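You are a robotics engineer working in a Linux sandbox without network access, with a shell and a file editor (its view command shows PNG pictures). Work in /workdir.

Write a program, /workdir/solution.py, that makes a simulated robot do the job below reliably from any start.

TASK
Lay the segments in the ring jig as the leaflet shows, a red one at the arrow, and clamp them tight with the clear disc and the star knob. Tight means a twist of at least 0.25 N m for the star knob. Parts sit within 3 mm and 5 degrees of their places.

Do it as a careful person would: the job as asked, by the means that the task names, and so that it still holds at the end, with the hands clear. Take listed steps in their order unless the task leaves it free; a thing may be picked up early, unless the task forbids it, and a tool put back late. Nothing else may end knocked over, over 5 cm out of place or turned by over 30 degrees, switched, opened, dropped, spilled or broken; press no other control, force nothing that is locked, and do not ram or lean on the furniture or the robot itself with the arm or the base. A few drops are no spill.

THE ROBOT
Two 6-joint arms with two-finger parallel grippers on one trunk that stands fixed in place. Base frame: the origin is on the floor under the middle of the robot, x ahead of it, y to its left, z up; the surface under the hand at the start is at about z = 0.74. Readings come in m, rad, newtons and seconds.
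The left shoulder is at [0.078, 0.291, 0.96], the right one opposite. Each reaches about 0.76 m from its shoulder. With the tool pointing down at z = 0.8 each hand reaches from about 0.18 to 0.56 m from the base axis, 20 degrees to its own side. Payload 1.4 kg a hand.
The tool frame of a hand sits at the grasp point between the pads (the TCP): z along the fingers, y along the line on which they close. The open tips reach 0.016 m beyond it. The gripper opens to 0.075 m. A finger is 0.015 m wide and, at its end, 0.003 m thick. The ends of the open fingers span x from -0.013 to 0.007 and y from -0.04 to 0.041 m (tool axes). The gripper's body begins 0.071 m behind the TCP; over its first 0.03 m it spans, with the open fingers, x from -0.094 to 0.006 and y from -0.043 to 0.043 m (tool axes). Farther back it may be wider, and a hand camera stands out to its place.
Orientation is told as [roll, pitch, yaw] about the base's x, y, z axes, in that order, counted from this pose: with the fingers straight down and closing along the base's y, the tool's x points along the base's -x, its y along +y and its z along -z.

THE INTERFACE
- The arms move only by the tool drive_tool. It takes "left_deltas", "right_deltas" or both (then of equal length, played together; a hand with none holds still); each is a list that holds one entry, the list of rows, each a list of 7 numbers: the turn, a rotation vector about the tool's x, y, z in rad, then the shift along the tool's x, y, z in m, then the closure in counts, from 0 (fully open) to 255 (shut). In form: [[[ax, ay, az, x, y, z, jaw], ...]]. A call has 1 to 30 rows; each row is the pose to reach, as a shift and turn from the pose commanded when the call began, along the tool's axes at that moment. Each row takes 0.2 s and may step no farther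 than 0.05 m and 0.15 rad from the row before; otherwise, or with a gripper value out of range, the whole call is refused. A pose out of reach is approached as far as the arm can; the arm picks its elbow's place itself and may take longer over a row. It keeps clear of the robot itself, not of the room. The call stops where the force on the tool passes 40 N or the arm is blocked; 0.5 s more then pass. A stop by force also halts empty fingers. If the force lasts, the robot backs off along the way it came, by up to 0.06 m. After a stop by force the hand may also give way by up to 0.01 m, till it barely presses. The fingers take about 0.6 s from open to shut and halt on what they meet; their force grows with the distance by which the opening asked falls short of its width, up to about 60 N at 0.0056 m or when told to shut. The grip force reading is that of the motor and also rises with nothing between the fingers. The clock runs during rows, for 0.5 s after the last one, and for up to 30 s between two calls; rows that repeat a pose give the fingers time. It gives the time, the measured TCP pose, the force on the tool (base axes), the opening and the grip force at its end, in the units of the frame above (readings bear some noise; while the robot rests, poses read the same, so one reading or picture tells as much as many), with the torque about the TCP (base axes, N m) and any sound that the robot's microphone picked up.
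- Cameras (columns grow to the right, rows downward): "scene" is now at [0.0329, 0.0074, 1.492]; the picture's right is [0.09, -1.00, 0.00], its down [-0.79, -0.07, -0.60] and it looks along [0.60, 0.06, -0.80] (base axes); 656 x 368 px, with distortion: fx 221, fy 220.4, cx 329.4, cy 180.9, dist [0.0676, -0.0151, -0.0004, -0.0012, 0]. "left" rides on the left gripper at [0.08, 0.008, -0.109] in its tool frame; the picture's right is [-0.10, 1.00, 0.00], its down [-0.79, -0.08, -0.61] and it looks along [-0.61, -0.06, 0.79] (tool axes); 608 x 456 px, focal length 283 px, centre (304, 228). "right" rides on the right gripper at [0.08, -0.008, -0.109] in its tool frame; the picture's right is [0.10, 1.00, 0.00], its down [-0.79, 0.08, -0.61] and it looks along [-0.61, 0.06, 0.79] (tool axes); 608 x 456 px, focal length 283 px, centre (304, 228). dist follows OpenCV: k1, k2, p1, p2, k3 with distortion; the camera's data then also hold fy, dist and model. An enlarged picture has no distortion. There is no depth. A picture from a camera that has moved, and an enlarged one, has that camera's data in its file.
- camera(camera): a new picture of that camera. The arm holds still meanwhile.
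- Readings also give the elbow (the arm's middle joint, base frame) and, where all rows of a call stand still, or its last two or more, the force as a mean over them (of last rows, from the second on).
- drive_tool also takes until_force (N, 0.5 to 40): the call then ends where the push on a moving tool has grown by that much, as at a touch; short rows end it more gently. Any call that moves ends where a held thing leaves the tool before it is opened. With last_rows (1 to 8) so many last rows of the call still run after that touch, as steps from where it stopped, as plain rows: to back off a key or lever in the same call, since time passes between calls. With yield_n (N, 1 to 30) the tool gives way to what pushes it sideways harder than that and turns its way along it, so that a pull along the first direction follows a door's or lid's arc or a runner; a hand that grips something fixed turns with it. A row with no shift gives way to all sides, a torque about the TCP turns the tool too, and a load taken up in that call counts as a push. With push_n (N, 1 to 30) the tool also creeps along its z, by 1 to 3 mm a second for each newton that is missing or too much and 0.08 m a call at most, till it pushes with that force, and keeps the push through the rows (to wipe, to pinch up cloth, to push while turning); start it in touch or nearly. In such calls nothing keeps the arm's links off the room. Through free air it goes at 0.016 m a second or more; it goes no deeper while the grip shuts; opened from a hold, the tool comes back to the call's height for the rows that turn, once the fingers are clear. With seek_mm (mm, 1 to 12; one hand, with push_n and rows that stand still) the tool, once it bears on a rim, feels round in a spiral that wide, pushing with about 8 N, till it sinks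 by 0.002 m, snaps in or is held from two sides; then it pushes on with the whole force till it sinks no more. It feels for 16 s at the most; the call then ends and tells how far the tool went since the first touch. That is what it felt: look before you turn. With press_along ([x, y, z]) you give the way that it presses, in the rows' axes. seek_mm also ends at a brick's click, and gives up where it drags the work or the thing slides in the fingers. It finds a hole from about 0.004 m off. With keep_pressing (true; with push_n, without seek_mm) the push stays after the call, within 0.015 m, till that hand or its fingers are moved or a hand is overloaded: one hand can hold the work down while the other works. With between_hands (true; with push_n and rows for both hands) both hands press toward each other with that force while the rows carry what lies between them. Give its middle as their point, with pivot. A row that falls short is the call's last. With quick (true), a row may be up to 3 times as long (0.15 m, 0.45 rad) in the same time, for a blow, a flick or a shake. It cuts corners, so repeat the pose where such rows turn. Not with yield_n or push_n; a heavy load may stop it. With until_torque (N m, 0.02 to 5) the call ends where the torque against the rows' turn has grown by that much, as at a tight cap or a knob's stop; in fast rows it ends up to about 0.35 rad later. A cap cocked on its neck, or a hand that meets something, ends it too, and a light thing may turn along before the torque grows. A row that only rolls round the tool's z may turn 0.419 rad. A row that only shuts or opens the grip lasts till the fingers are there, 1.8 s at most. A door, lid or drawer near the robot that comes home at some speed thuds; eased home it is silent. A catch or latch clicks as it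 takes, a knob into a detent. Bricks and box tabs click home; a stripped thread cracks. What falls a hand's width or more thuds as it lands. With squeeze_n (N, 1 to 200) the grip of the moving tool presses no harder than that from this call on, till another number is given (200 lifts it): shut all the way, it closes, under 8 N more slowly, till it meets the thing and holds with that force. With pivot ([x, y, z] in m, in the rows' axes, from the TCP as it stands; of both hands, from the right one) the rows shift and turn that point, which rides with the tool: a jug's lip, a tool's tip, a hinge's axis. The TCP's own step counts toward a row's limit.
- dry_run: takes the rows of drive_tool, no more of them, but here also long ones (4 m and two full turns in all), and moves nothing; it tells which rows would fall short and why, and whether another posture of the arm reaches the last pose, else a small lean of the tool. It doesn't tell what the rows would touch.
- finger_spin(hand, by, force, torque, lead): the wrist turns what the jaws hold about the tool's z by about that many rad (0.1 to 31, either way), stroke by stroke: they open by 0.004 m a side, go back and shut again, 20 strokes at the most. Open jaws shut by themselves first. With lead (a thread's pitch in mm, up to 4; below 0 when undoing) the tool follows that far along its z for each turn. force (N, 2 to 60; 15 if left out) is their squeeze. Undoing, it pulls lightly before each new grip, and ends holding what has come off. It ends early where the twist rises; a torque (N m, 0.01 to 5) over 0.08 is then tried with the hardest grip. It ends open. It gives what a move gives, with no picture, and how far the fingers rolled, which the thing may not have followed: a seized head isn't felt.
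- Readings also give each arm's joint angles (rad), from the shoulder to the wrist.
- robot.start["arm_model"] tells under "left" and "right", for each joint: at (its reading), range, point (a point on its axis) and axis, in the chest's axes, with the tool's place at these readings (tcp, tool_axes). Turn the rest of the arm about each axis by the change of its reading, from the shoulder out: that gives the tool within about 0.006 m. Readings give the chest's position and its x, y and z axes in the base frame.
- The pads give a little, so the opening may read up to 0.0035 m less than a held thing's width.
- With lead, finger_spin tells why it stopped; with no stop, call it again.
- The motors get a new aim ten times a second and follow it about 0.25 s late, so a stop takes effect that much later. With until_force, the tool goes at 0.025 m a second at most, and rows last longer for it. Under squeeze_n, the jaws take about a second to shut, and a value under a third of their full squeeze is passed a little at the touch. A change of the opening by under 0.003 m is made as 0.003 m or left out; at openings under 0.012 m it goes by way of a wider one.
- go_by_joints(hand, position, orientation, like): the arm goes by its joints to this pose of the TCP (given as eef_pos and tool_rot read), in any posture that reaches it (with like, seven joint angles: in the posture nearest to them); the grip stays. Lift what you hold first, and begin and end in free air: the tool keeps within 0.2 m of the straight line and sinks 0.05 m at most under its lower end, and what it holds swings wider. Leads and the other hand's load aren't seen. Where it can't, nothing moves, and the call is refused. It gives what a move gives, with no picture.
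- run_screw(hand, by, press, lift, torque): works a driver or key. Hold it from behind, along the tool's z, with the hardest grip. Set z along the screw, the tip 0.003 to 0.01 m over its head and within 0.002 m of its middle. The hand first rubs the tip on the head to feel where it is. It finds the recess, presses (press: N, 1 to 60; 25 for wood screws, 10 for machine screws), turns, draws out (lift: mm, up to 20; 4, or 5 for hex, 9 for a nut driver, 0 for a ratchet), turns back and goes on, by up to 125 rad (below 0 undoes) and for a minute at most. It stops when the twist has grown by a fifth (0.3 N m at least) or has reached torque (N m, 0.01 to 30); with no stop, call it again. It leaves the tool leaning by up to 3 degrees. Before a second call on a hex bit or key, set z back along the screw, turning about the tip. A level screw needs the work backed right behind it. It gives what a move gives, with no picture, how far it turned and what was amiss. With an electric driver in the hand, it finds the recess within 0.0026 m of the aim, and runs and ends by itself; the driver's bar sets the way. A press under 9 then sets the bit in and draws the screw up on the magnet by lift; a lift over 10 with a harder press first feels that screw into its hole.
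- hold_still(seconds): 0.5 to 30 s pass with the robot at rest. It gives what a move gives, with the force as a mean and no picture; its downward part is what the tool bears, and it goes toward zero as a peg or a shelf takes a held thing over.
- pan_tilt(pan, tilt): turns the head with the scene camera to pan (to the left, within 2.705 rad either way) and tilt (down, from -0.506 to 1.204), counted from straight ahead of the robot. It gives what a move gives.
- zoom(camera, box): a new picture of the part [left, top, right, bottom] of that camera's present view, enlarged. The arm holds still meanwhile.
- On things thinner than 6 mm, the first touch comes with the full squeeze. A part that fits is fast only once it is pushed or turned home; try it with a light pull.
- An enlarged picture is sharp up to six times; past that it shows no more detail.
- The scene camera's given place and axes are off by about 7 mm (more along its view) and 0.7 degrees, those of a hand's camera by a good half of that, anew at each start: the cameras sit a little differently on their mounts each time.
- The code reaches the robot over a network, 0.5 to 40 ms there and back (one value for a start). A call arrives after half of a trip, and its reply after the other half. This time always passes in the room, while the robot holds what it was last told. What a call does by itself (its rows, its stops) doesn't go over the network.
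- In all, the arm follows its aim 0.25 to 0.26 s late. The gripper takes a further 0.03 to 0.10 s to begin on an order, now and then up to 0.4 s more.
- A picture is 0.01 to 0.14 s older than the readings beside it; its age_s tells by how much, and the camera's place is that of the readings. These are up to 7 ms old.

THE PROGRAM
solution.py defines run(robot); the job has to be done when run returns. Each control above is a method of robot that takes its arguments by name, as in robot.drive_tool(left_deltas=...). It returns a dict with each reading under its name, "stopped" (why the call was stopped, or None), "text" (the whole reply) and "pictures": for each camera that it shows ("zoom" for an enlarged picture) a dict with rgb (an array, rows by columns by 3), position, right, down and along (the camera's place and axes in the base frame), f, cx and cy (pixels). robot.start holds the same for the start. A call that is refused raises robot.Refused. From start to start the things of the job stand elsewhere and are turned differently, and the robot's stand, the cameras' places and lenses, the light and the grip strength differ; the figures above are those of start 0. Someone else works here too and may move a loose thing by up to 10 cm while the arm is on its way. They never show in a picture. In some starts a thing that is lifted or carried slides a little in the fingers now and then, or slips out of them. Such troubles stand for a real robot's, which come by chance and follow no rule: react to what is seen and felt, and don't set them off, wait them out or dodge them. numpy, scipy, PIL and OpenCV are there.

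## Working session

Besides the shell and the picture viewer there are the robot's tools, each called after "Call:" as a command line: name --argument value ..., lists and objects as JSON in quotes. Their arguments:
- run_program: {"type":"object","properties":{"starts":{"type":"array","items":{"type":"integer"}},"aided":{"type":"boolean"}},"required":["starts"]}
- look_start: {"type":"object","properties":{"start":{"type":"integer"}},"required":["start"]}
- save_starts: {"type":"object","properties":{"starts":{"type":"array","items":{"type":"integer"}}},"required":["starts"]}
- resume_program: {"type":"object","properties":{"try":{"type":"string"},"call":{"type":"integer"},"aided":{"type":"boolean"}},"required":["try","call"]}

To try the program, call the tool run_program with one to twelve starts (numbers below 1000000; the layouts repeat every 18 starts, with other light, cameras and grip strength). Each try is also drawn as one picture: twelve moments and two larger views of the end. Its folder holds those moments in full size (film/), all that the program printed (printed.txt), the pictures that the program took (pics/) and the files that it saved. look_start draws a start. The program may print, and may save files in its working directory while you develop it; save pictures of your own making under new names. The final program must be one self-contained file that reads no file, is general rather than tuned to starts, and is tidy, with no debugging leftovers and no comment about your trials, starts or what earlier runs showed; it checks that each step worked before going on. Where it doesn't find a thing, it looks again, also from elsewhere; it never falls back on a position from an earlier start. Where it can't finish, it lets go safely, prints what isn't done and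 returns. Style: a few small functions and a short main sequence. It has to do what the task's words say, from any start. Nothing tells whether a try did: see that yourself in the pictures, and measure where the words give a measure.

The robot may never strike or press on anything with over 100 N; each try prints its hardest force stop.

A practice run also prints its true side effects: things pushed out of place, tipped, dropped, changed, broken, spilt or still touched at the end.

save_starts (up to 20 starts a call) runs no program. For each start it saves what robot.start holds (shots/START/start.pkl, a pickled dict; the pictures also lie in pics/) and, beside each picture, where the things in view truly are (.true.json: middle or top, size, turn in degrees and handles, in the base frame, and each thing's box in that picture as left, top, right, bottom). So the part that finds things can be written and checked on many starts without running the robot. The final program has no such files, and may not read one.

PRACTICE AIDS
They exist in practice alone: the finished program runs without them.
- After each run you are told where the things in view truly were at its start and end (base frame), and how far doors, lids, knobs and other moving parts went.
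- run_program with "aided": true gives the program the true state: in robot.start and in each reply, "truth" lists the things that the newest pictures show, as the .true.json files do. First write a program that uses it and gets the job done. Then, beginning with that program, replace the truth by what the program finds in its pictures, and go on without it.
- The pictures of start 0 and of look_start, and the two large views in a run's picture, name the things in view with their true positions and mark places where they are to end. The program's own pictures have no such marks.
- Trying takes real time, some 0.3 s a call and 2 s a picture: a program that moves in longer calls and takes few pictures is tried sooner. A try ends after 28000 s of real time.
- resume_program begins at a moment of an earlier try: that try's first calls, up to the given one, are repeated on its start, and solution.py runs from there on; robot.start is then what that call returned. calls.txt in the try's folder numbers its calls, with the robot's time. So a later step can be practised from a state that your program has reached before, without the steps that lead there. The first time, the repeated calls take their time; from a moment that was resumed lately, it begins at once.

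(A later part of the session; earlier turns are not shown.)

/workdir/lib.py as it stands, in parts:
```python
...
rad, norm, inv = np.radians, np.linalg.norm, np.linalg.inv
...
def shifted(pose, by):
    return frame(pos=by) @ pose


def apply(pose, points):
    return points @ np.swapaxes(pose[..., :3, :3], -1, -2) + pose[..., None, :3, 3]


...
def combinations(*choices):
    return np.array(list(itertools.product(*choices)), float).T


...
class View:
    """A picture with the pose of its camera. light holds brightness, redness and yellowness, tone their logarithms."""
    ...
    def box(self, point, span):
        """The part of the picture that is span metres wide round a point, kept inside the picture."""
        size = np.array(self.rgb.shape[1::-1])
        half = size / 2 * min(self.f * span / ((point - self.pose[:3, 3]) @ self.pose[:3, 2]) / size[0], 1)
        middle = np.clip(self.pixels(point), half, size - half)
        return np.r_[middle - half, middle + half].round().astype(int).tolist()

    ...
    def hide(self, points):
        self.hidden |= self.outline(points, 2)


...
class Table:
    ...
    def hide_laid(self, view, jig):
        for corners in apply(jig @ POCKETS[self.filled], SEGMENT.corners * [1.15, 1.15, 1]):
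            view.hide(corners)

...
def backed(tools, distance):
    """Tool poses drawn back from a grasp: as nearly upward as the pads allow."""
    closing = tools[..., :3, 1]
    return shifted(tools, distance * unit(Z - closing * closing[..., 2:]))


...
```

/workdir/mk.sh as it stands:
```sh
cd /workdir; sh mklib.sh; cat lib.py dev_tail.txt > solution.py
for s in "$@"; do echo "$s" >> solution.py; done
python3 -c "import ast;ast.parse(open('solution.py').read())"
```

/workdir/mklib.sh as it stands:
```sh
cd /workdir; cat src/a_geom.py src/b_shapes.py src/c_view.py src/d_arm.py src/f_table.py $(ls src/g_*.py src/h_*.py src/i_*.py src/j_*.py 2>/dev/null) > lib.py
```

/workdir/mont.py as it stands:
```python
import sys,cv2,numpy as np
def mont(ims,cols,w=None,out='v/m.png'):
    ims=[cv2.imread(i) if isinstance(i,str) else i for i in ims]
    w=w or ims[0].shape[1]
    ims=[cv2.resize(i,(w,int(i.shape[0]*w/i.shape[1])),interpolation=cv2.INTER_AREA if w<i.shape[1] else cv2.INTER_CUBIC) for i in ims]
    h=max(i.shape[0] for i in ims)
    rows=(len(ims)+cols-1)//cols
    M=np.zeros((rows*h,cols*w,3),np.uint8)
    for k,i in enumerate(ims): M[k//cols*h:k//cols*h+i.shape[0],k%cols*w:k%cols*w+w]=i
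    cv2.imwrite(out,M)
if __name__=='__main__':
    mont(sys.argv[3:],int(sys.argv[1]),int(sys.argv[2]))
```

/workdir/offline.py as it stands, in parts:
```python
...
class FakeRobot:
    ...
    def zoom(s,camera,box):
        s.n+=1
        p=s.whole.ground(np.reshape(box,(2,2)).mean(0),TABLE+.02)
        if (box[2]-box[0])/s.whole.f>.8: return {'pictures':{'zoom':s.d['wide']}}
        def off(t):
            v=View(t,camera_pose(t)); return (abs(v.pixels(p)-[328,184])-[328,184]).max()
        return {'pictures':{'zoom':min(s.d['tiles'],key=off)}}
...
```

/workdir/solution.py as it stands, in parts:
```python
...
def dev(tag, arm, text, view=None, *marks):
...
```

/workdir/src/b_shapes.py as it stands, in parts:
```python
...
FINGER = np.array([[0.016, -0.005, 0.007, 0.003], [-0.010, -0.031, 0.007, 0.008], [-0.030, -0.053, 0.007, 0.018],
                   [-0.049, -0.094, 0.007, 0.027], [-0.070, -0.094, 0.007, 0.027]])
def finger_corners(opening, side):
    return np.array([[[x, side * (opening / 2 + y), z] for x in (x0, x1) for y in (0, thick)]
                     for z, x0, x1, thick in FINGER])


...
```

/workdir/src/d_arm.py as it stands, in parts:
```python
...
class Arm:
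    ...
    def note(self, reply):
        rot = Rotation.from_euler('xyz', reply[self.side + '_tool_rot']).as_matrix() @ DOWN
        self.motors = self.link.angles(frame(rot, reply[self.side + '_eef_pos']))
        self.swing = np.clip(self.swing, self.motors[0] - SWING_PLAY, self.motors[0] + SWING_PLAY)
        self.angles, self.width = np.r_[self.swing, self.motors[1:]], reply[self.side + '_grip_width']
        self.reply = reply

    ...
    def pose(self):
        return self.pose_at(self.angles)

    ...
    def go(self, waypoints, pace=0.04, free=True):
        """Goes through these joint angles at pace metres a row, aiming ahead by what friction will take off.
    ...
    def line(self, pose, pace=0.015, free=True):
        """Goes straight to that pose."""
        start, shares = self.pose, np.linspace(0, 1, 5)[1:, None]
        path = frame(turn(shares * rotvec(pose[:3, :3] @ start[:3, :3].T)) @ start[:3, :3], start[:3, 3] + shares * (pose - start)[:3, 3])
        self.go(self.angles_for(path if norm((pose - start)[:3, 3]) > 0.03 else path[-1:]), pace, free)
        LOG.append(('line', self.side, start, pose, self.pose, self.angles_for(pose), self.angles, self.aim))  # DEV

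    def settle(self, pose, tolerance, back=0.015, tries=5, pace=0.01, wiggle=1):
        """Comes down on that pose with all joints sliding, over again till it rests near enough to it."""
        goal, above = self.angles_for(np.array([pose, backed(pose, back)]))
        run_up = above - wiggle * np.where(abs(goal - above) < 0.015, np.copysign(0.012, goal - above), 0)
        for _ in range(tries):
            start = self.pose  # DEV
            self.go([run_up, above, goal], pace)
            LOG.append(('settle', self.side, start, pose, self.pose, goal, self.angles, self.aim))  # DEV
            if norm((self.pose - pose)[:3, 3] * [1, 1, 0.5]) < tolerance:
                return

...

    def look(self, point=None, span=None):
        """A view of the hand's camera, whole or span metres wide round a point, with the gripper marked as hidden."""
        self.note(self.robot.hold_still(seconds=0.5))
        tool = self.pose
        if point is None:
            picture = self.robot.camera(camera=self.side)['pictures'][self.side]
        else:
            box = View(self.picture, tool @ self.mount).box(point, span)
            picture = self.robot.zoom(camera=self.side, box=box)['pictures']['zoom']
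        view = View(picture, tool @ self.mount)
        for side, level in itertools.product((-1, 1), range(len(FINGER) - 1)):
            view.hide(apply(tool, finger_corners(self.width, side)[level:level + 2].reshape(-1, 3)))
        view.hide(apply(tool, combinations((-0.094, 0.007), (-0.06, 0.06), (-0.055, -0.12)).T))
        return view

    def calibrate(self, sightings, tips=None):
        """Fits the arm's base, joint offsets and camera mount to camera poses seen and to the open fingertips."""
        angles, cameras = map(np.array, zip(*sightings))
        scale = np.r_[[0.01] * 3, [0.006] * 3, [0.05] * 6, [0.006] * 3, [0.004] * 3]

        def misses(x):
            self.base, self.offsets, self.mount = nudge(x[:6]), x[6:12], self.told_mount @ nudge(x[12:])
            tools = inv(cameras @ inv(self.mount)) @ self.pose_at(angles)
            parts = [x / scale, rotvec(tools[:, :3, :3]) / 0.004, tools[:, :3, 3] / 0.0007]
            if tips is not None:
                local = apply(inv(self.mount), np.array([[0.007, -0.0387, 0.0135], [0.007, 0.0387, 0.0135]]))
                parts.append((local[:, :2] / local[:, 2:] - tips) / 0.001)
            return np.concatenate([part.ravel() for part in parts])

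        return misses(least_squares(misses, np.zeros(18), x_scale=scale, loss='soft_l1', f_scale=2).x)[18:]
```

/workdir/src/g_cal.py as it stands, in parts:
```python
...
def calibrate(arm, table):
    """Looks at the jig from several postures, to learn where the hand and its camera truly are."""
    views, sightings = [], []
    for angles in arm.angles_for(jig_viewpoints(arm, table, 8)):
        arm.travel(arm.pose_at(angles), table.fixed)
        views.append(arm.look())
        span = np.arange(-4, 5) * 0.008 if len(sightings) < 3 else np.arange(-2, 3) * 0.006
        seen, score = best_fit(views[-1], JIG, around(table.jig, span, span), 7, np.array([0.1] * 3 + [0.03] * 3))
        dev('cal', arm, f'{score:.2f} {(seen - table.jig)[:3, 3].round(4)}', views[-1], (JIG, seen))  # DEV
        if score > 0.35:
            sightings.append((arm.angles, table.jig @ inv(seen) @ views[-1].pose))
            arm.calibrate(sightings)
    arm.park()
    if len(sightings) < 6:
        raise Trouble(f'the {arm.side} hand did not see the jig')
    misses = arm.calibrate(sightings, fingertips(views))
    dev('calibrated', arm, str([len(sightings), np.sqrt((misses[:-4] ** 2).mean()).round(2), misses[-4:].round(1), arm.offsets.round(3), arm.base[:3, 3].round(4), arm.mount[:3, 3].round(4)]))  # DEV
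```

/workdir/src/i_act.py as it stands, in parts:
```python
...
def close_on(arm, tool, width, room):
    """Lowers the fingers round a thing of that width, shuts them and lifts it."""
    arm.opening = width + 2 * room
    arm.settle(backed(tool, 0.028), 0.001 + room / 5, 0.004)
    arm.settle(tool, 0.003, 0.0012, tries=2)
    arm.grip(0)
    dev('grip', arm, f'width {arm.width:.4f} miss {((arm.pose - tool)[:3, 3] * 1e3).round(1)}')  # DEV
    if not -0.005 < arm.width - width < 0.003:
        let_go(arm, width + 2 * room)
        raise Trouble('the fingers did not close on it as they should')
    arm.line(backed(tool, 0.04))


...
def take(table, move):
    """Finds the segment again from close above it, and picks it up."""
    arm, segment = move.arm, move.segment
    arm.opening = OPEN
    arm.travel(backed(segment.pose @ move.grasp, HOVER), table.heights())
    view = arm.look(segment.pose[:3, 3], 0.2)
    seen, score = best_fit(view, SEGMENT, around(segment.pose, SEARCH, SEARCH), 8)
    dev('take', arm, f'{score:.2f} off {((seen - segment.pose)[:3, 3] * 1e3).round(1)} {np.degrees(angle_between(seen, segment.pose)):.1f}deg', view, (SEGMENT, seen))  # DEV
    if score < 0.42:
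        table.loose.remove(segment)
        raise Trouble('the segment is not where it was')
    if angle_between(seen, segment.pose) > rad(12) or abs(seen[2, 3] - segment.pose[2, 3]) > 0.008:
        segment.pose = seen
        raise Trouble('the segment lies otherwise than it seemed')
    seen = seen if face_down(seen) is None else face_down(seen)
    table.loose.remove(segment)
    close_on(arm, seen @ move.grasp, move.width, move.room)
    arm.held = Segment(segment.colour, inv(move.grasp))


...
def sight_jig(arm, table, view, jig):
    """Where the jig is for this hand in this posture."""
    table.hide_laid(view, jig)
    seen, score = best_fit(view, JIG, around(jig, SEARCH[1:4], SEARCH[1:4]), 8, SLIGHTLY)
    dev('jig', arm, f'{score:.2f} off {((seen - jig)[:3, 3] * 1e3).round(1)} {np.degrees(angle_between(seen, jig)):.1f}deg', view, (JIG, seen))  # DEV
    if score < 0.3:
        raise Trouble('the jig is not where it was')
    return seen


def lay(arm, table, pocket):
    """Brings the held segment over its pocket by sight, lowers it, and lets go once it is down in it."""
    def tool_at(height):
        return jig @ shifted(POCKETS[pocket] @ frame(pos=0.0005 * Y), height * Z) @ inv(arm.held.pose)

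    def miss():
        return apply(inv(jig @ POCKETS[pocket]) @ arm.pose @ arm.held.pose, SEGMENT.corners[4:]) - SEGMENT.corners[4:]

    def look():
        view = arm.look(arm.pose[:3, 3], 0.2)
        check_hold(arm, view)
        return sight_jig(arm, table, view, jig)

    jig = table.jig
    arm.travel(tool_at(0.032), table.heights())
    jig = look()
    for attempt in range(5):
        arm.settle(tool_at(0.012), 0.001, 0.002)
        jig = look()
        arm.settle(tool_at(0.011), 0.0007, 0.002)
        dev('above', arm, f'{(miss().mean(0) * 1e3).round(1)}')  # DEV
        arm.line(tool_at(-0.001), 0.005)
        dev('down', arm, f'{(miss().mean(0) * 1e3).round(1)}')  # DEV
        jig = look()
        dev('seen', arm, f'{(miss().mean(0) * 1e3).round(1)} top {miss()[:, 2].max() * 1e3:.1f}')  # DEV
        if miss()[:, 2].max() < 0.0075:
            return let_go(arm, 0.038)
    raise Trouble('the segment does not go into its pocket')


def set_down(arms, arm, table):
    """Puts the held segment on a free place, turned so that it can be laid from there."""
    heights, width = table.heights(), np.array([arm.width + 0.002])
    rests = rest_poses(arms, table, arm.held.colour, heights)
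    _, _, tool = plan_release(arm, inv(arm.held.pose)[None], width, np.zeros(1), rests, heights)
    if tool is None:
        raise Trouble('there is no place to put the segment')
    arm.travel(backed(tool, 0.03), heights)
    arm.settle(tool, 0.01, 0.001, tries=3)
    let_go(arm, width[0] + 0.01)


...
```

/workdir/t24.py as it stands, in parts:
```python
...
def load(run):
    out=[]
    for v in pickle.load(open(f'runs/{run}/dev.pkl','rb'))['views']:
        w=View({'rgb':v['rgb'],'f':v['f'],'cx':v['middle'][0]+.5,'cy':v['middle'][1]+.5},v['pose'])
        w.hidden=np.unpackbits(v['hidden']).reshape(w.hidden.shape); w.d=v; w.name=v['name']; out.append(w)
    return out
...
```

View /workdir/v/m.png

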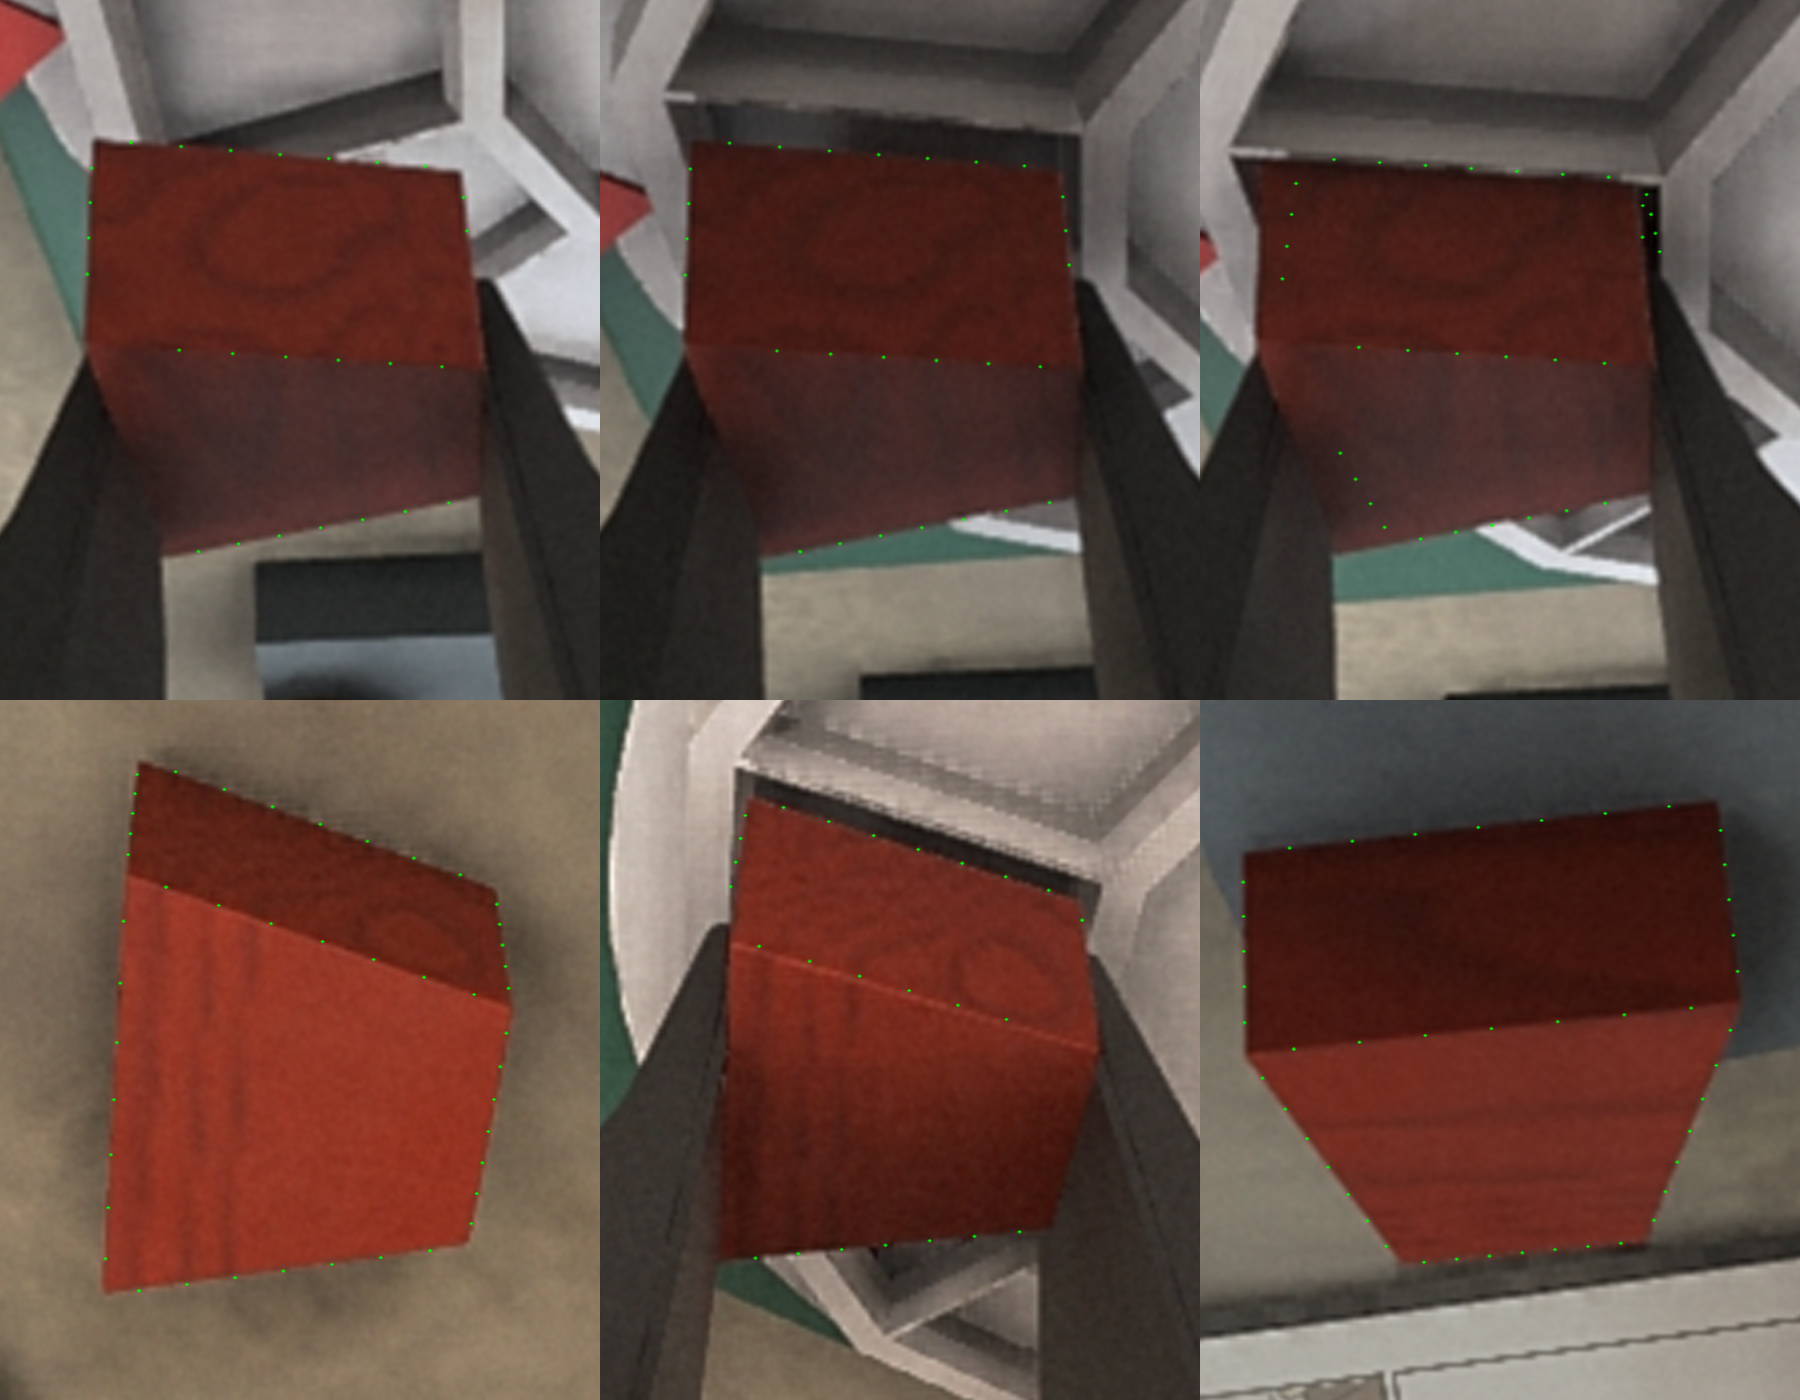

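```bash
cd /workdir && python3 - <<'E'
p='src/d_arm.py'; s=open(p).read()
old=s[s.index("    def look(self, point=None"):s.index("    def calibrate(self")]
new='''    def look(self, point=None, span=None):
        """A view of the hand's camera, whole or span metres wide round a point."""
        self.note(self.robot.hold_still(seconds=0.5))
        camera = self.pose @ self.mount
        if point is None:
            return View(self.robot.camera(camera=self.side)['pictures'][self.side], camera)
        return View(self.robot.zoom(camera=self.side, box=View(self.picture, camera).box(point, span))['pictures']['zoom'], camera)

    def masked(self, view):
        """Marks the gripper as hidden in a view of its camera."""
        for side, level in itertools.product((-1, 1), range(len(FINGER) - 1)):
            view.hide(apply(self.pose, finger_corners(self.width, side)[level:level + 2].reshape(-1, 3)))
        view.hide(apply(self.pose, combinations((-0.094, 0.007), (-0.06, 0.06), (-0.055, -0.12)).T))
        return view

'''
s=s.replace(old,new)
s=s.replace("def settle(self, pose, tolerance, back=0.015, tries=5, pace=0.01, wiggle=1):","def settle(self, pose, tolerance, back=0.015, tries=4):").replace("run_up = above - wiggle * np.where","run_up = above - np.where").replace("self.go([run_up, above, goal], pace)","self.go([run_up, above, goal], 0.006)")
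open(p,'w').write(s)
p='src/g_cal.py'; s=open(p).read()
s=s.replace("views.append(arm.look())","views.append(arm.masked(arm.look()))"); open(p,'w').write(s)
p='src/i_act.py'; s=open(p).read()
s=s.replace("""    arm.settle(backed(tool, 0.028), 0.001 + room / 5, 0.004)
    arm.settle(tool, 0.003, 0.0012, tries=2)
""","""    arm.settle(backed(tool, 0.025), 0.001 + room / 8)
    arm.line(tool, 0.01, free=False)
""")
s=s.replace("view = arm.look(segment.pose[:3, 3], 0.2)","view = arm.masked(arm.look(segment.pose[:3, 3], 0.2))")
s=s.replace("    table.hide_laid(view, jig)\n","    table.hide_laid(arm.masked(view), jig)\n")
s=s.replace("""        arm.settle(tool_at(0.012), 0.001, 0.002)
        jig = look()
        arm.settle(tool_at(0.011), 0.0007, 0.002)
        dev('above', arm, f'{(miss().mean(0) * 1e3).round(1)}')  # DEV
        arm.line(tool_at(-0.001), 0.005)
""","""        arm.settle(tool_at(0.012), 0.001)
        jig = look()
        dev('above', arm, f'{(miss().mean(0) * 1e3).round(1)}')  # DEV
        if norm(miss().mean(0)[:2]) > 0.0014:
            arm.settle(tool_at(0.012), 0.001)
        arm.line(tool_at(-0.002), 0.005, free=False)
""").replace("< 0.0075:","< 0.005:")
s=s.replace("    arm.settle(tool, 0.01, 0.001, tries=3)\n","    arm.line(shifted(tool, -0.0015 * Z), 0.008, free=False)\n")
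open(p,'w').write(s)
E
sh mk.sh
python3 - <<'E'
import pickle,cv2,numpy as np
from mont import mont
ims=[]
for s in (1,14,6,12):
    d=pickle.load(open(f'runs/009_start{s}/data.pkl','rb'))
    for i,h in enumerate(d['hand']):
        t=h[3]
        if 'segment' in t['name']: continue
        print(s,i,t,h[0]['f'])
        ims.append(h[0]['rgb'][...,::-1])
mont(ims[:6],3,608)
E
```

```text
1 7 {'name': 'press disc', 'centre': [0.456, -0.584, 0.769], 'size': [0.156, 0.156, 0.022], 'yaw': -132.0, 'tilt': 0, 'foot_top_z': [0.758, 0.78]} 594.1
1 8 {'name': 'star knob', 'centre': [0.487, -0.432, 0.769], 'size': [0.042, 0.042, 0.023], 'yaw': -180.0, 'tilt': 0, 'foot_top_z': [0.758, 0.781]} 599.0
14 7 {'name': 'press disc', 'centre': [0.495, -0.544, 0.769], 'size': [0.156, 0.156, 0.022], 'yaw': -89.0, 'tilt': 0, 'foot_top_z': [0.758, 0.78]} 588.7
14 8 {'name': 'star knob', 'centre': [0.415, -0.387, 0.769], 'size': [0.042, 0.042, 0.023], 'yaw': 61.0, 'tilt': 0, 'foot_top_z': [0.758, 0.781]} 594.1
6 7 {'name': 'press disc', 'centre': [0.52, -0.504, 0.769], 'size': [0.156, 0.156, 0.022], 'yaw': -166.0, 'tilt': 0, 'foot_top_z': [0.758, 0.78]} 586.0
6 8 {'name': 'star knob', 'centre': [0.408, -0.351, 0.769], 'size': [0.042, 0.042, 0.023], 'yaw': -5.0, 'tilt': 0, 'foot_top_z': [0.758, 0.781]} 582.7
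12 7 {'name': 'press disc', 'centre': [0.48, -0.556, 0.769], 'size': [0.156, 0.156, 0.022], 'yaw': -20.0, 'tilt': 0, 'foot_top_z': [0.758, 0.78]} 611.0
12 8 {'name': 'star knob', 'centre': [0.455, -0.42, 0.769], 'size': [0.042, 0.042, 0.023], 'yaw': -89.0, 'tilt': 0, 'foot_top_z': [0.758, 0.781]} 578.1
```

View /workdir/v/m.png

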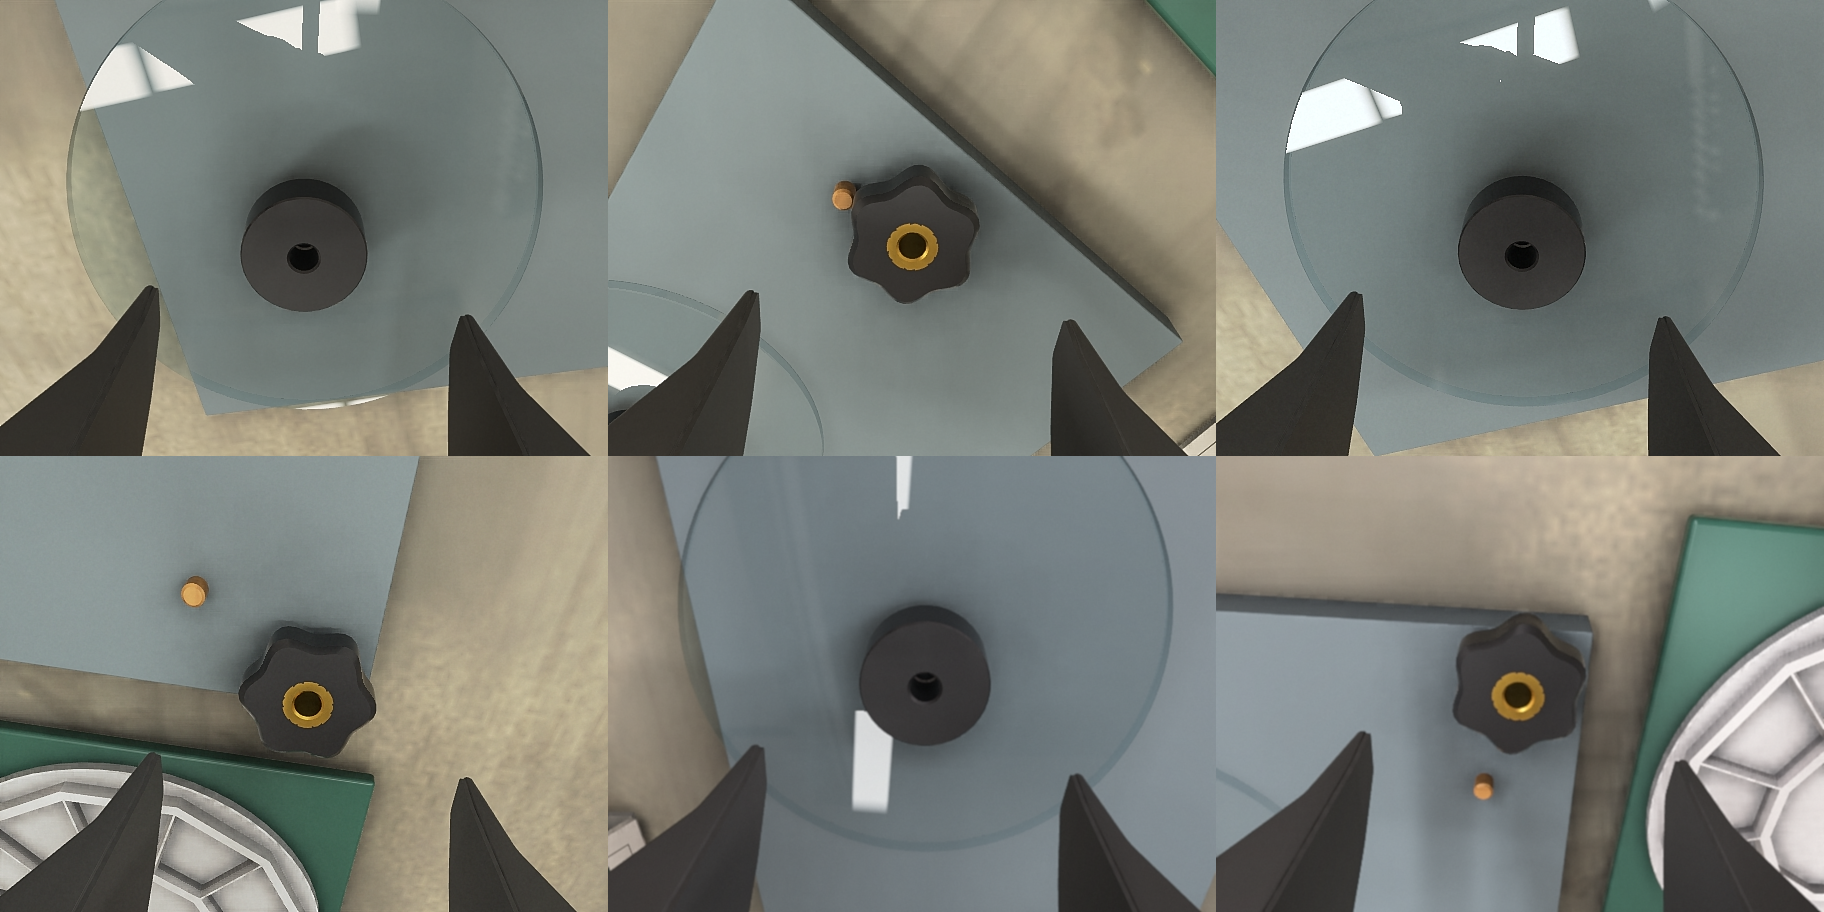

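Call:
run_program --starts '[7]' --aided true

```text
start 7: the program ran to its end; ended at 1602 s after 867 calls; force stops 0; side effects: sr maple9 is still touched; picture: runs/016_start7/film.png
truly, at the start (base frame, m): ring jig middle [0.48, -0.09, 0.775], turned -90.0 degrees; red wood segment middle [0.49, 0.138, 0.768], turned -96.0 degrees; pale wood segment middle [0.424, 0.266, 0.768], turned -86.0 degrees; dark wood segment middle [0.556, 0.202, 0.768], turned -90.0 degrees; pale wood segment middle [0.424, 0.074, 0.768], turned -83.0 degrees; red wood segment middle [0.424, 0.202, 0.768], turned -93.0 degrees; pale wood segment middle [0.556, 0.138, 0.768], turned -96.0 degrees; dark wood segment middle [0.49, 0.266, 0.768], turned -86.0 degrees; pale wood segment middle [0.49, 0.074, 0.768], turned -90.0 degrees; red wood segment middle [0.57, 0.06, 0.768], turned 83.0 degrees; pale wood segment middle [0.49, 0.202, 0.768], turned -93.0 degrees; dark wood segment middle [0.424, 0.138, 0.768], turned -96.0 degrees; pale wood segment middle [0.556, 0.266, 0.768], turned -86.0 degrees; press disc middle [0.432, -0.445, 0.769], turned -122.0 degrees; star knob middle [0.401, -0.292, 0.769], turned -117.0 degrees; segment board middle [0.49, 0.17, 0.749], turned -90.0 degrees
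truly, at the end (base frame, m): ring jig middle [0.48, -0.09, 0.775], turned -90.0 degrees; red wood segment middle [0.511, -0.036, 0.766], turned -30.0 degrees; pale wood segment middle [0.425, -0.059, 0.766], turned 60.0 degrees; dark wood segment middle [0.543, -0.09, 0.766], turned -89.0 degrees; pale wood segment middle [0.424, 0.074, 0.768], turned -83.0 degrees; red wood segment middle [0.417, -0.091, 0.766], turned 90.0 degrees; pale wood segment middle [0.556, 0.138, 0.768], turned -96.0 degrees; dark wood segment middle [0.451, -0.033, 0.771], turned 31.0 degrees; pale wood segment middle [0.49, 0.074, 0.768], turned -90.0 degrees; red wood segment middle [0.511, -0.145, 0.766], turned -150.0 degrees; pale wood segment middle [0.411, -0.058, 0.788], turned 61.0 degrees; dark wood segment middle [0.448, -0.145, 0.766], turned 149.0 degrees; press disc middle [0.432, -0.445, 0.769], turned -122.0 degrees; star knob middle [0.401, -0.292, 0.769], turned -117.0 degrees; segment board middle [0.49, 0.17, 0.749], turned -90.0 degrees; segment ring leaflet middle [0.732, -0.075, 0.873], turned -93.0 degrees
TROUBLE the segment does not go into its pocket
TROUBLE the jig is not where it was
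TROUBLE the segment does not go into its pocket
TROUBLE the segment does not go into its pocket
TROUBLE the segment does not go into its pocket
TROUBLE the segment does not go into its pocket
TROUBLE the left arm stopped short: left hand out of reach, approached as far as the arm can
TROUBLE the left arm stopped short: left hand out of reach, approached as far as the arm can
TROUBLE the left arm stopped short: left hand out of reach, approached as far as the arm can
Traceback (most recent call last):
  File "solution.py", line 1108, in run
    _run(robot)
    ~~~~^^^^^^^
  File "solution.py", line 1069, in run
    withdraw(arms)
    ~~~~~~~~^^^^^^
  File "solution.py", line 1032, in withdraw
    arm.go([arm.angles_for(arm.lifted(arm.pose, 0.9))])
    ~~~~~~^^^^^^^^^^^^^^^^^^^^^^^^^^^^^^^^^^^^^^^^^^^^^
  File "solution.py", line 393, in go
    self.drive(path[1:])
    ~~~~~~~~~~^^^^^^^^^^
  File "solution.py", line 375, in drive
    raise Trouble(f'the {self.side} arm stopped short: {hitch}')
<run_path>.Trouble: the left arm stopped short: left hand out of reach, approached as far as the arm can
Traceback (most recent call last):
  File "solution.py", line 1108, in run
    _run(robot)
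    ~~~~^^^^^^^
  File "solution.py", line 1069, in run
    withdraw(arms)
    ~~~~~~~~^^^^^^
  File "solution.py", line 1032, in withdraw
    arm.go([arm.angles_for(arm.lifted(arm.pose, 0.9))])
    ~~~~~~^^^^^^^^^^^^^^^^^^^^^^^^^^^^^^^^^^^^^^^^^^^^^
  File "solution.py", line 393, in go
    self.drive(path[1:])
    ~~~~~~~~~~^^^^^^^^^^
  File "solution.py", line 375, in drive
    raise Trouble(f'the {self.side} arm stopped short: {hitch}')
<run_path>.Trouble: the left arm stopped short: left hand out of reach, approached as far as the arm can
```

```bash
cd /workdir && tail -n +19 runs/016_start7/dev.txt | grep -v " hold \| jig " | sed 's/^\[\([0-9]*\) [0-9]*s\]/\1/' | cut -c1-100 | head -150
```

```text
87 survey  filled [] loose rrrdddpppppp 
87 move l red at [0.419 0.209 0.768] cost 1.7 w 0.03 room 0.009 pocket 0 
91 take l 0.88 off [-0.3  4.4  1. ] 1.6deg d017_take.jpg
96 grip l width 0.0292 miss [-1.3  0.9 -1.7] 
99 place l 0 0.47 
109 above l [-0.7  0.5 11.5] 
110 down l [-1.9 -0.6  2.5] 
112 seen l [-0.5 -0.8  2.6] top 2.7 
119 survey  filled [0] loose rrdddpppppp 
119 move l red at [0.486 0.146 0.768] cost 1.8 w 0.03 room 0.009 pocket 8 
123 take l 0.89 off [-1.3 -0.7  1. ] 0.4deg d025_take.jpg
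126 grip l width 0.0289 miss [-1.5  0.1 -0.2] 
129 place l 8 0.71 
139 above l [-1.2  0.9 11.1] 
144 down l [ 0.9  0.9 -0.1] 
146 seen l [ 2.5 -0.3 -0.3] top 0.1 
153 survey  filled [0, 8] loose rdddpppppp 
153 move l red at [0.566 0.068 0.768] cost 5.2 w 0.038 room 0.009 pocket None 
157 take l 0.85 off [ 2.3 -0.3  0.7] 0.4deg d033_take.jpg
163 grip l width 0.0364 miss [ 0.2  1.9 -1.2] 
166 place l 0 100.00 
177 survey  filled [0, 8] loose dddppppppr 
177 move r red at [ 0.322 -0.005  0.75 ] cost 0.8 w 0.03 room 0.009 pocket 4 
181 take r 0.89 off [-2.1  1.1  0.4] 1.1deg d035_take.jpg
184 grip r width 0.0289 miss [0.3 0.1 0.1] 
187 place r 4 0.07 
197 above r [ 1.8  2.3 10.9] 
202 down r [-0.3  0.5  6.1] 
204 seen r [-1.5 -2.3  6. ] top 6.6 
210 above r [ 1.8  2.7 11.7] 
215 down r [-0.2  1.4  0.4] 
217 seen r [-1.7 -0.9 -0.3] top 0.3 
224 survey  filled [0, 4, 8] loose dddpppppp 
224 move l dark at [0.484 0.274 0.768] cost 0.9 w 0.03 room 0.009 pocket 10 
228 take l 0.83 off [-0.1  1.7  1.5] 1.0deg d047_take.jpg
231 grip l width 0.0289 miss [ 1.3 -0.5 -0.2] 
234 place l 10 0.31 
245 above l [ 3.1  1.2 16. ] 
250 down l [ 1.6 -0.1  3.6] 
252 seen l [-0.  -2.2  4.6] top 5.9 
258 above l [-2.9  4.8 17. ] 
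262 down l [ 0.6 -1.9  5.1] 
264 seen l [ 6.3 -2.3  5.8] top 6.3 
270 above l [-2.4 -0.6 12.1] 
275 down l [ 1.1 -2.7  5.8] 
277 seen l [ 3.7 -1.6  6. ] top 6.1 
282 above l [-2.8 -1.5 12.3] 
286 down l [ 0.4 -0.9  2.3] 
288 seen l [ 0.2 -0.2  4.1] top 5.3 
294 above l [ 4.   1.4 12. ] 
299 down l [2.6 1.2 7.8] 
301 seen l [-2.6 -0.2  6.4] top 6.7 
306 survey  filled [0, 4, 8] loose ddpppppp 
308 place l 10 0.32 
316 above l [ 5.2  1.2 13.1] 
321 down l [ 1.4 -0.6  3.4] 
323 seen l [-1.  -0.1  2.2] top 2.8 
330 survey  filled [0, 4, 8, 10] loose ddpppppp 
330 move r dark at [0.42  0.145 0.768] cost 2.1 w 0.03 room 0.009 pocket 2 
334 take r 0.83 off [-0.7  3.5  2.1] 1.4deg d078_take.jpg
337 grip r width 0.0289 miss [-1.4 -1.6  0.2] 
340 place r 2 0.67 
350 above r [ 0.2  2.3 11. ] 
355 down r [0.6 1.  5.1] 
357 seen r [3.7 0.6 9.1] top 18.2 
360 above r [ 7.6 -0.8  9.4] 
363 down r [-3.5 -0.7  9.3] 
370 survey  filled [0, 4, 8, 10] loose dpppppp 
372 place r 0 100.00 
383 survey  filled [0, 4, 8, 10] loose dppppppd 
383 move r dark at [ 0.327 -0.042  0.75 ] cost 0.6 w 0.03 room 0.009 pocket 2 
387 take r 0.82 off [-0.4  0.1  0.8] 0.7deg d091_take.jpg
390 grip r width 0.0292 miss [ 0.4 -0.8  1. ] 
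393 place r 2 0.03 
403 above r [ 0.8 -0.8 12.2] 
404 down r [2.5 1.2 5.2] 
406 seen r [2.9 1.4 5.8] top 6.0 
412 above r [ 0.9  0.2 12.2] 
413 down r [0.5 0.8 5.2] 
415 seen r [1.7 1.6 6.5] top 7.3 
418 above r [-3.   2.3  9.9] 
421 down r [1.  0.6 5.2] 
423 seen r [ 3.8 -1.4  5.7] top 5.7 
427 above r [-0.3 -0.7 12.2] 
428 down r [0.3 1.1 4.8] 
430 seen r [2.  1.8 6.9] top 8.0 
434 above r [-3.6  1.8  9.7] 
438 down r [ 0.3 -0.   4.8] 
440 seen r [ 2.9 -1.7  5.9] top 5.9 
445 survey  filled [0, 4, 8, 10] loose dpppppp 
447 place r 2 0.02 
455 above r [ 0.3  1.1 11. ] 
456 down r [-0.9 -0.5 -1.2] 
458 seen r [-4.1 -0.1 -3.6] top -2.4 
465 survey  filled [0, 2, 4, 8, 10] loose dpppppp 
465 move l dark at [0.551 0.21  0.768] cost 3.5 w 0.03 room 0.009 pocket None 
469 take l 0.83 off [2.8 1.3 1.8] 0.8deg d122_take.jpg
473 grip l width 0.0292 miss [-0.6 -0.9 -0.3] 
476 place l 0 100.00 
487 survey  filled [0, 2, 4, 8, 10] loose ppppppd 
487 move r dark at [ 0.32  -0.007  0.75 ] cost 1.5 w 0.03 room 0.009 pocket 6 
491 take r 0.83 off [-1.1  1.1  1.1] 0.8deg d124_take.jpg
495 grip r width 0.0289 miss [-0.3 -1.6  0. ] 
498 place r 6 0.71 
508 above r [ 0.1 -1.8 10.7] 
512 down r [-0.6  0.9  5. ] 
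514 seen r [-1.2  0.6  6.2] top 6.5 
517 above r [ 0.8  0.7 11.5] 
518 down r [ 1.1  0.2 -1.3] 
520 seen r [-1.5  3.3 -3.6] top 2.1 
527 survey  filled [0, 2, 4, 6, 8, 10] loose pppppp 
527 move l pale at [0.418 0.273 0.768] cost 1.0 w 0.03 room 0.009 pocket 11 
531 take l 0.85 off [-0.9  1.7  2. ] 0.6deg d136_take.jpg
534 grip l width 0.0292 miss [-0.9 -0.  -2.2] 
537 place l 11 0.66 
547 above l [ 2.9 -1.7 15.6] 
552 down l [-0.6 -2.6 18. ] 
554 seen l [-4.  -3.6 19.1] top 19.5 
560 above l [-1.2  0.8 15.1] 
563 down l [1.  1.  8.6] 
565 seen l [ 5.4 -0.3  5.1] top 6.5 
571 above l [ 1.3 -2.1 15.3] 
576 down l [-0.  -0.7  6.3] 
578 seen l [-2.2  0.7  6. ] top 6.1 
584 above l [ 0.9 -1.2 15.4] 
589 down l [-0.8  0.4  6.4] 
591 seen l [-3.2  1.6  6.6] top 6.8 
597 above l [3.3 2.3 8.8] 
602 down l [ 0.1 -0.7  5.8] 
604 seen l [-2.   0.1  6.7] top 7.0 
609 survey  filled [0, 2, 4, 6, 8, 10] loose ppppp 
611 place l 11 0.76 
619 above l [-1.5  2.  14.6] 
622 down l [-1.3 -0.7  7.9] 
624 seen l [ 5.8 -1.4  7.1] top 12.2 
630 above l [-3.6 -1.5 11.7] 
634 down l [-0.2 -1.3  7.6] 
636 seen l [-2.   0.9  6.6] top 7.4 
642 above l [ 0.7 -0.1 13.7] 
643 down l [ 2.4 -0.1  1.4] 
645 seen l [7.6 1.4 0.6] top 5.4 
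651 above l [-5.7 -4.6 16.9] 
656 down l [-0.5 -0.5  7.2] 
658 seen l [-1.3  0.8  7.1] top 7.7 
664 above l [ 1.5 -0.2 11.7] 
669 down l [ 2.3 -0.1  1.5] 
671 seen l [9.1 1.5 0.2] top 6.2 
676 survey  filled [0, 2, 4, 6, 8, 10] loose ppppp 
678 place l 11 0.74 
688 above l [-0.1  0.3 11.7] 
```

```bash
cd /workdir && sed -n '/^\[184 /,/^\[252 /p' runs/016_start7/dev.txt | cut -c1-100; sed -n '/^\[387 /,/^\[415 /p' runs/016_start7/dev.txt | cut -c1-100; R=runs/016_start7; python3 mont.py 3 640 $R/d040_jig.jpg $R/d042_jig.jpg $R/d052_jig.jpg $R/d054_jig.jpg $R/d096_jig.jpg $R/d098_jig.jpg
```

```text
[184 268s] grip r width 0.0289 miss [0.3 0.1 0.1] 
[187 0s] hold r 0.79 moved [-0.8  0.6  1. ] 2.0deg d036_hold.jpg
[187 0s] place r 4 0.07 
[191 0s] hold r 0.81 moved [ 0.2 -0.1 -0.5] 1.8deg d037_hold.jpg
[191 0s] jig r 0.70 off [ 1.1 -1.3 -0. ] 0.3deg d038_jig.jpg
[197 0s] hold r 0.77 moved [ 0.2 -0.  -0.3] 0.3deg d039_hold.jpg
[197 0s] jig r 0.67 off [-1.8  3.   0.1] 0.5deg d040_jig.jpg
[197 0s] above r [ 1.8  2.3 10.9] 
[202 304s] down r [-0.3  0.5  6.1] 
[204 0s] hold r 0.76 moved [-0.3  0.   0.5] 2.1deg d041_hold.jpg
[204 0s] jig r 0.66 off [ 1.1 -2.5 -0.5] 0.2deg d042_jig.jpg
[204 0s] seen r [-1.5 -2.3  6. ] top 6.6 
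[210 0s] hold r 0.78 moved [ 0.4 -0.  -0.7] 2.1deg d043_hold.jpg
[210 0s] jig r 0.68 off [-1.1  2.3  0.6] 0.3deg d044_jig.jpg
[210 0s] above r [ 1.8  2.7 11.7] 
[215 332s] down r [-0.2  1.4  0.4] 
[217 0s] hold r 0.63 moved [-0.5  0.2  0.9] 2.4deg d045_hold.jpg
[217 0s] jig r 0.68 off [ 1.  -1.8 -0.2] 0.3deg d046_jig.jpg
[217 0s] seen r [-1.7 -0.9 -0.3] top 0.3 
[224 0s] survey  filled [0, 4, 8] loose dddpppppp 
[224 0s] move l dark at [0.484 0.274 0.768] cost 0.9 w 0.03 room 0.009 pocket 10 
[228 0s] take l 0.83 off [-0.1  1.7  1.5] 1.0deg d047_take.jpg
[231 353s] grip l width 0.0289 miss [ 1.3 -0.5 -0.2] 
[234 0s] hold l 0.75 moved [-0.5 -0.2  0.8] 1.8deg d048_hold.jpg
[234 0s] place l 10 0.31 
[239 0s] hold l 0.73 moved [-0.3 -0.1  0.3] 1.3deg d049_hold.jpg
[239 0s] jig l 0.71 off [ 0.3  1.1 -0. ] 0.3deg d050_jig.jpg
[245 0s] hold l 0.69 moved [ 0.1  0.  -0.2] 0.3deg d051_hold.jpg
[245 0s] jig l 0.59 off [-3.2 -2.5 -0.1] 0.4deg d052_jig.jpg
[245 0s] above l [ 3.1  1.2 16. ] 
[250 395s] down l [ 1.6 -0.1  3.6] 
[252 0s] hold l 0.67 moved [ 1.2  0.9 -1.2] 4.2deg d053_hold.jpg
[387 0s] take r 0.82 off [-0.4  0.1  0.8] 0.7deg d091_take.jpg
[390 644s] grip r width 0.0292 miss [ 0.4 -0.8  1. ] 
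[393 0s] hold r 0.76 moved [-0.4  0.5  1.9] 1.4deg d092_hold.jpg
[393 0s] place r 2 0.03 
[397 0s] hold r 0.68 moved [-0.1  0.   0.3] 0.7deg d093_hold.jpg
[397 0s] jig r 0.70 off [-0.4 -0.3 -0.2] 0.2deg d094_jig.jpg
[403 0s] hold r 0.70 moved [-0.2  0.2  0.4] 0.6deg d095_hold.jpg
[403 0s] jig r 0.65 off [-0.2 -0.6  0.1] 0.1deg d096_jig.jpg
[403 0s] above r [ 0.8 -0.8 12.2] 
[404 667s] down r [2.5 1.2 5.2] 
[406 0s] hold r 0.72 moved [ 0.2 -0.1 -0.3] 0.4deg d097_hold.jpg
[406 0s] jig r 0.66 off [ 0.3 -0.  -0.2] 0.1deg d098_jig.jpg
[406 0s] seen r [2.9 1.4 5.8] top 6.0 
[412 0s] hold r 0.66 moved [ 0.2  0.1 -0.2] 1.5deg d099_hold.jpg
[412 0s] jig r 0.63 off [ 0.  -1.1  0. ] 0.1deg d100_jig.jpg
[412 0s] above r [ 0.9  0.2 12.2] 
[413 685s] down r [0.5 0.8 5.2] 
[415 0s] hold r 0.66 moved [ 0.7 -0.4 -0.8] 2.0deg d101_hold.jpg
```

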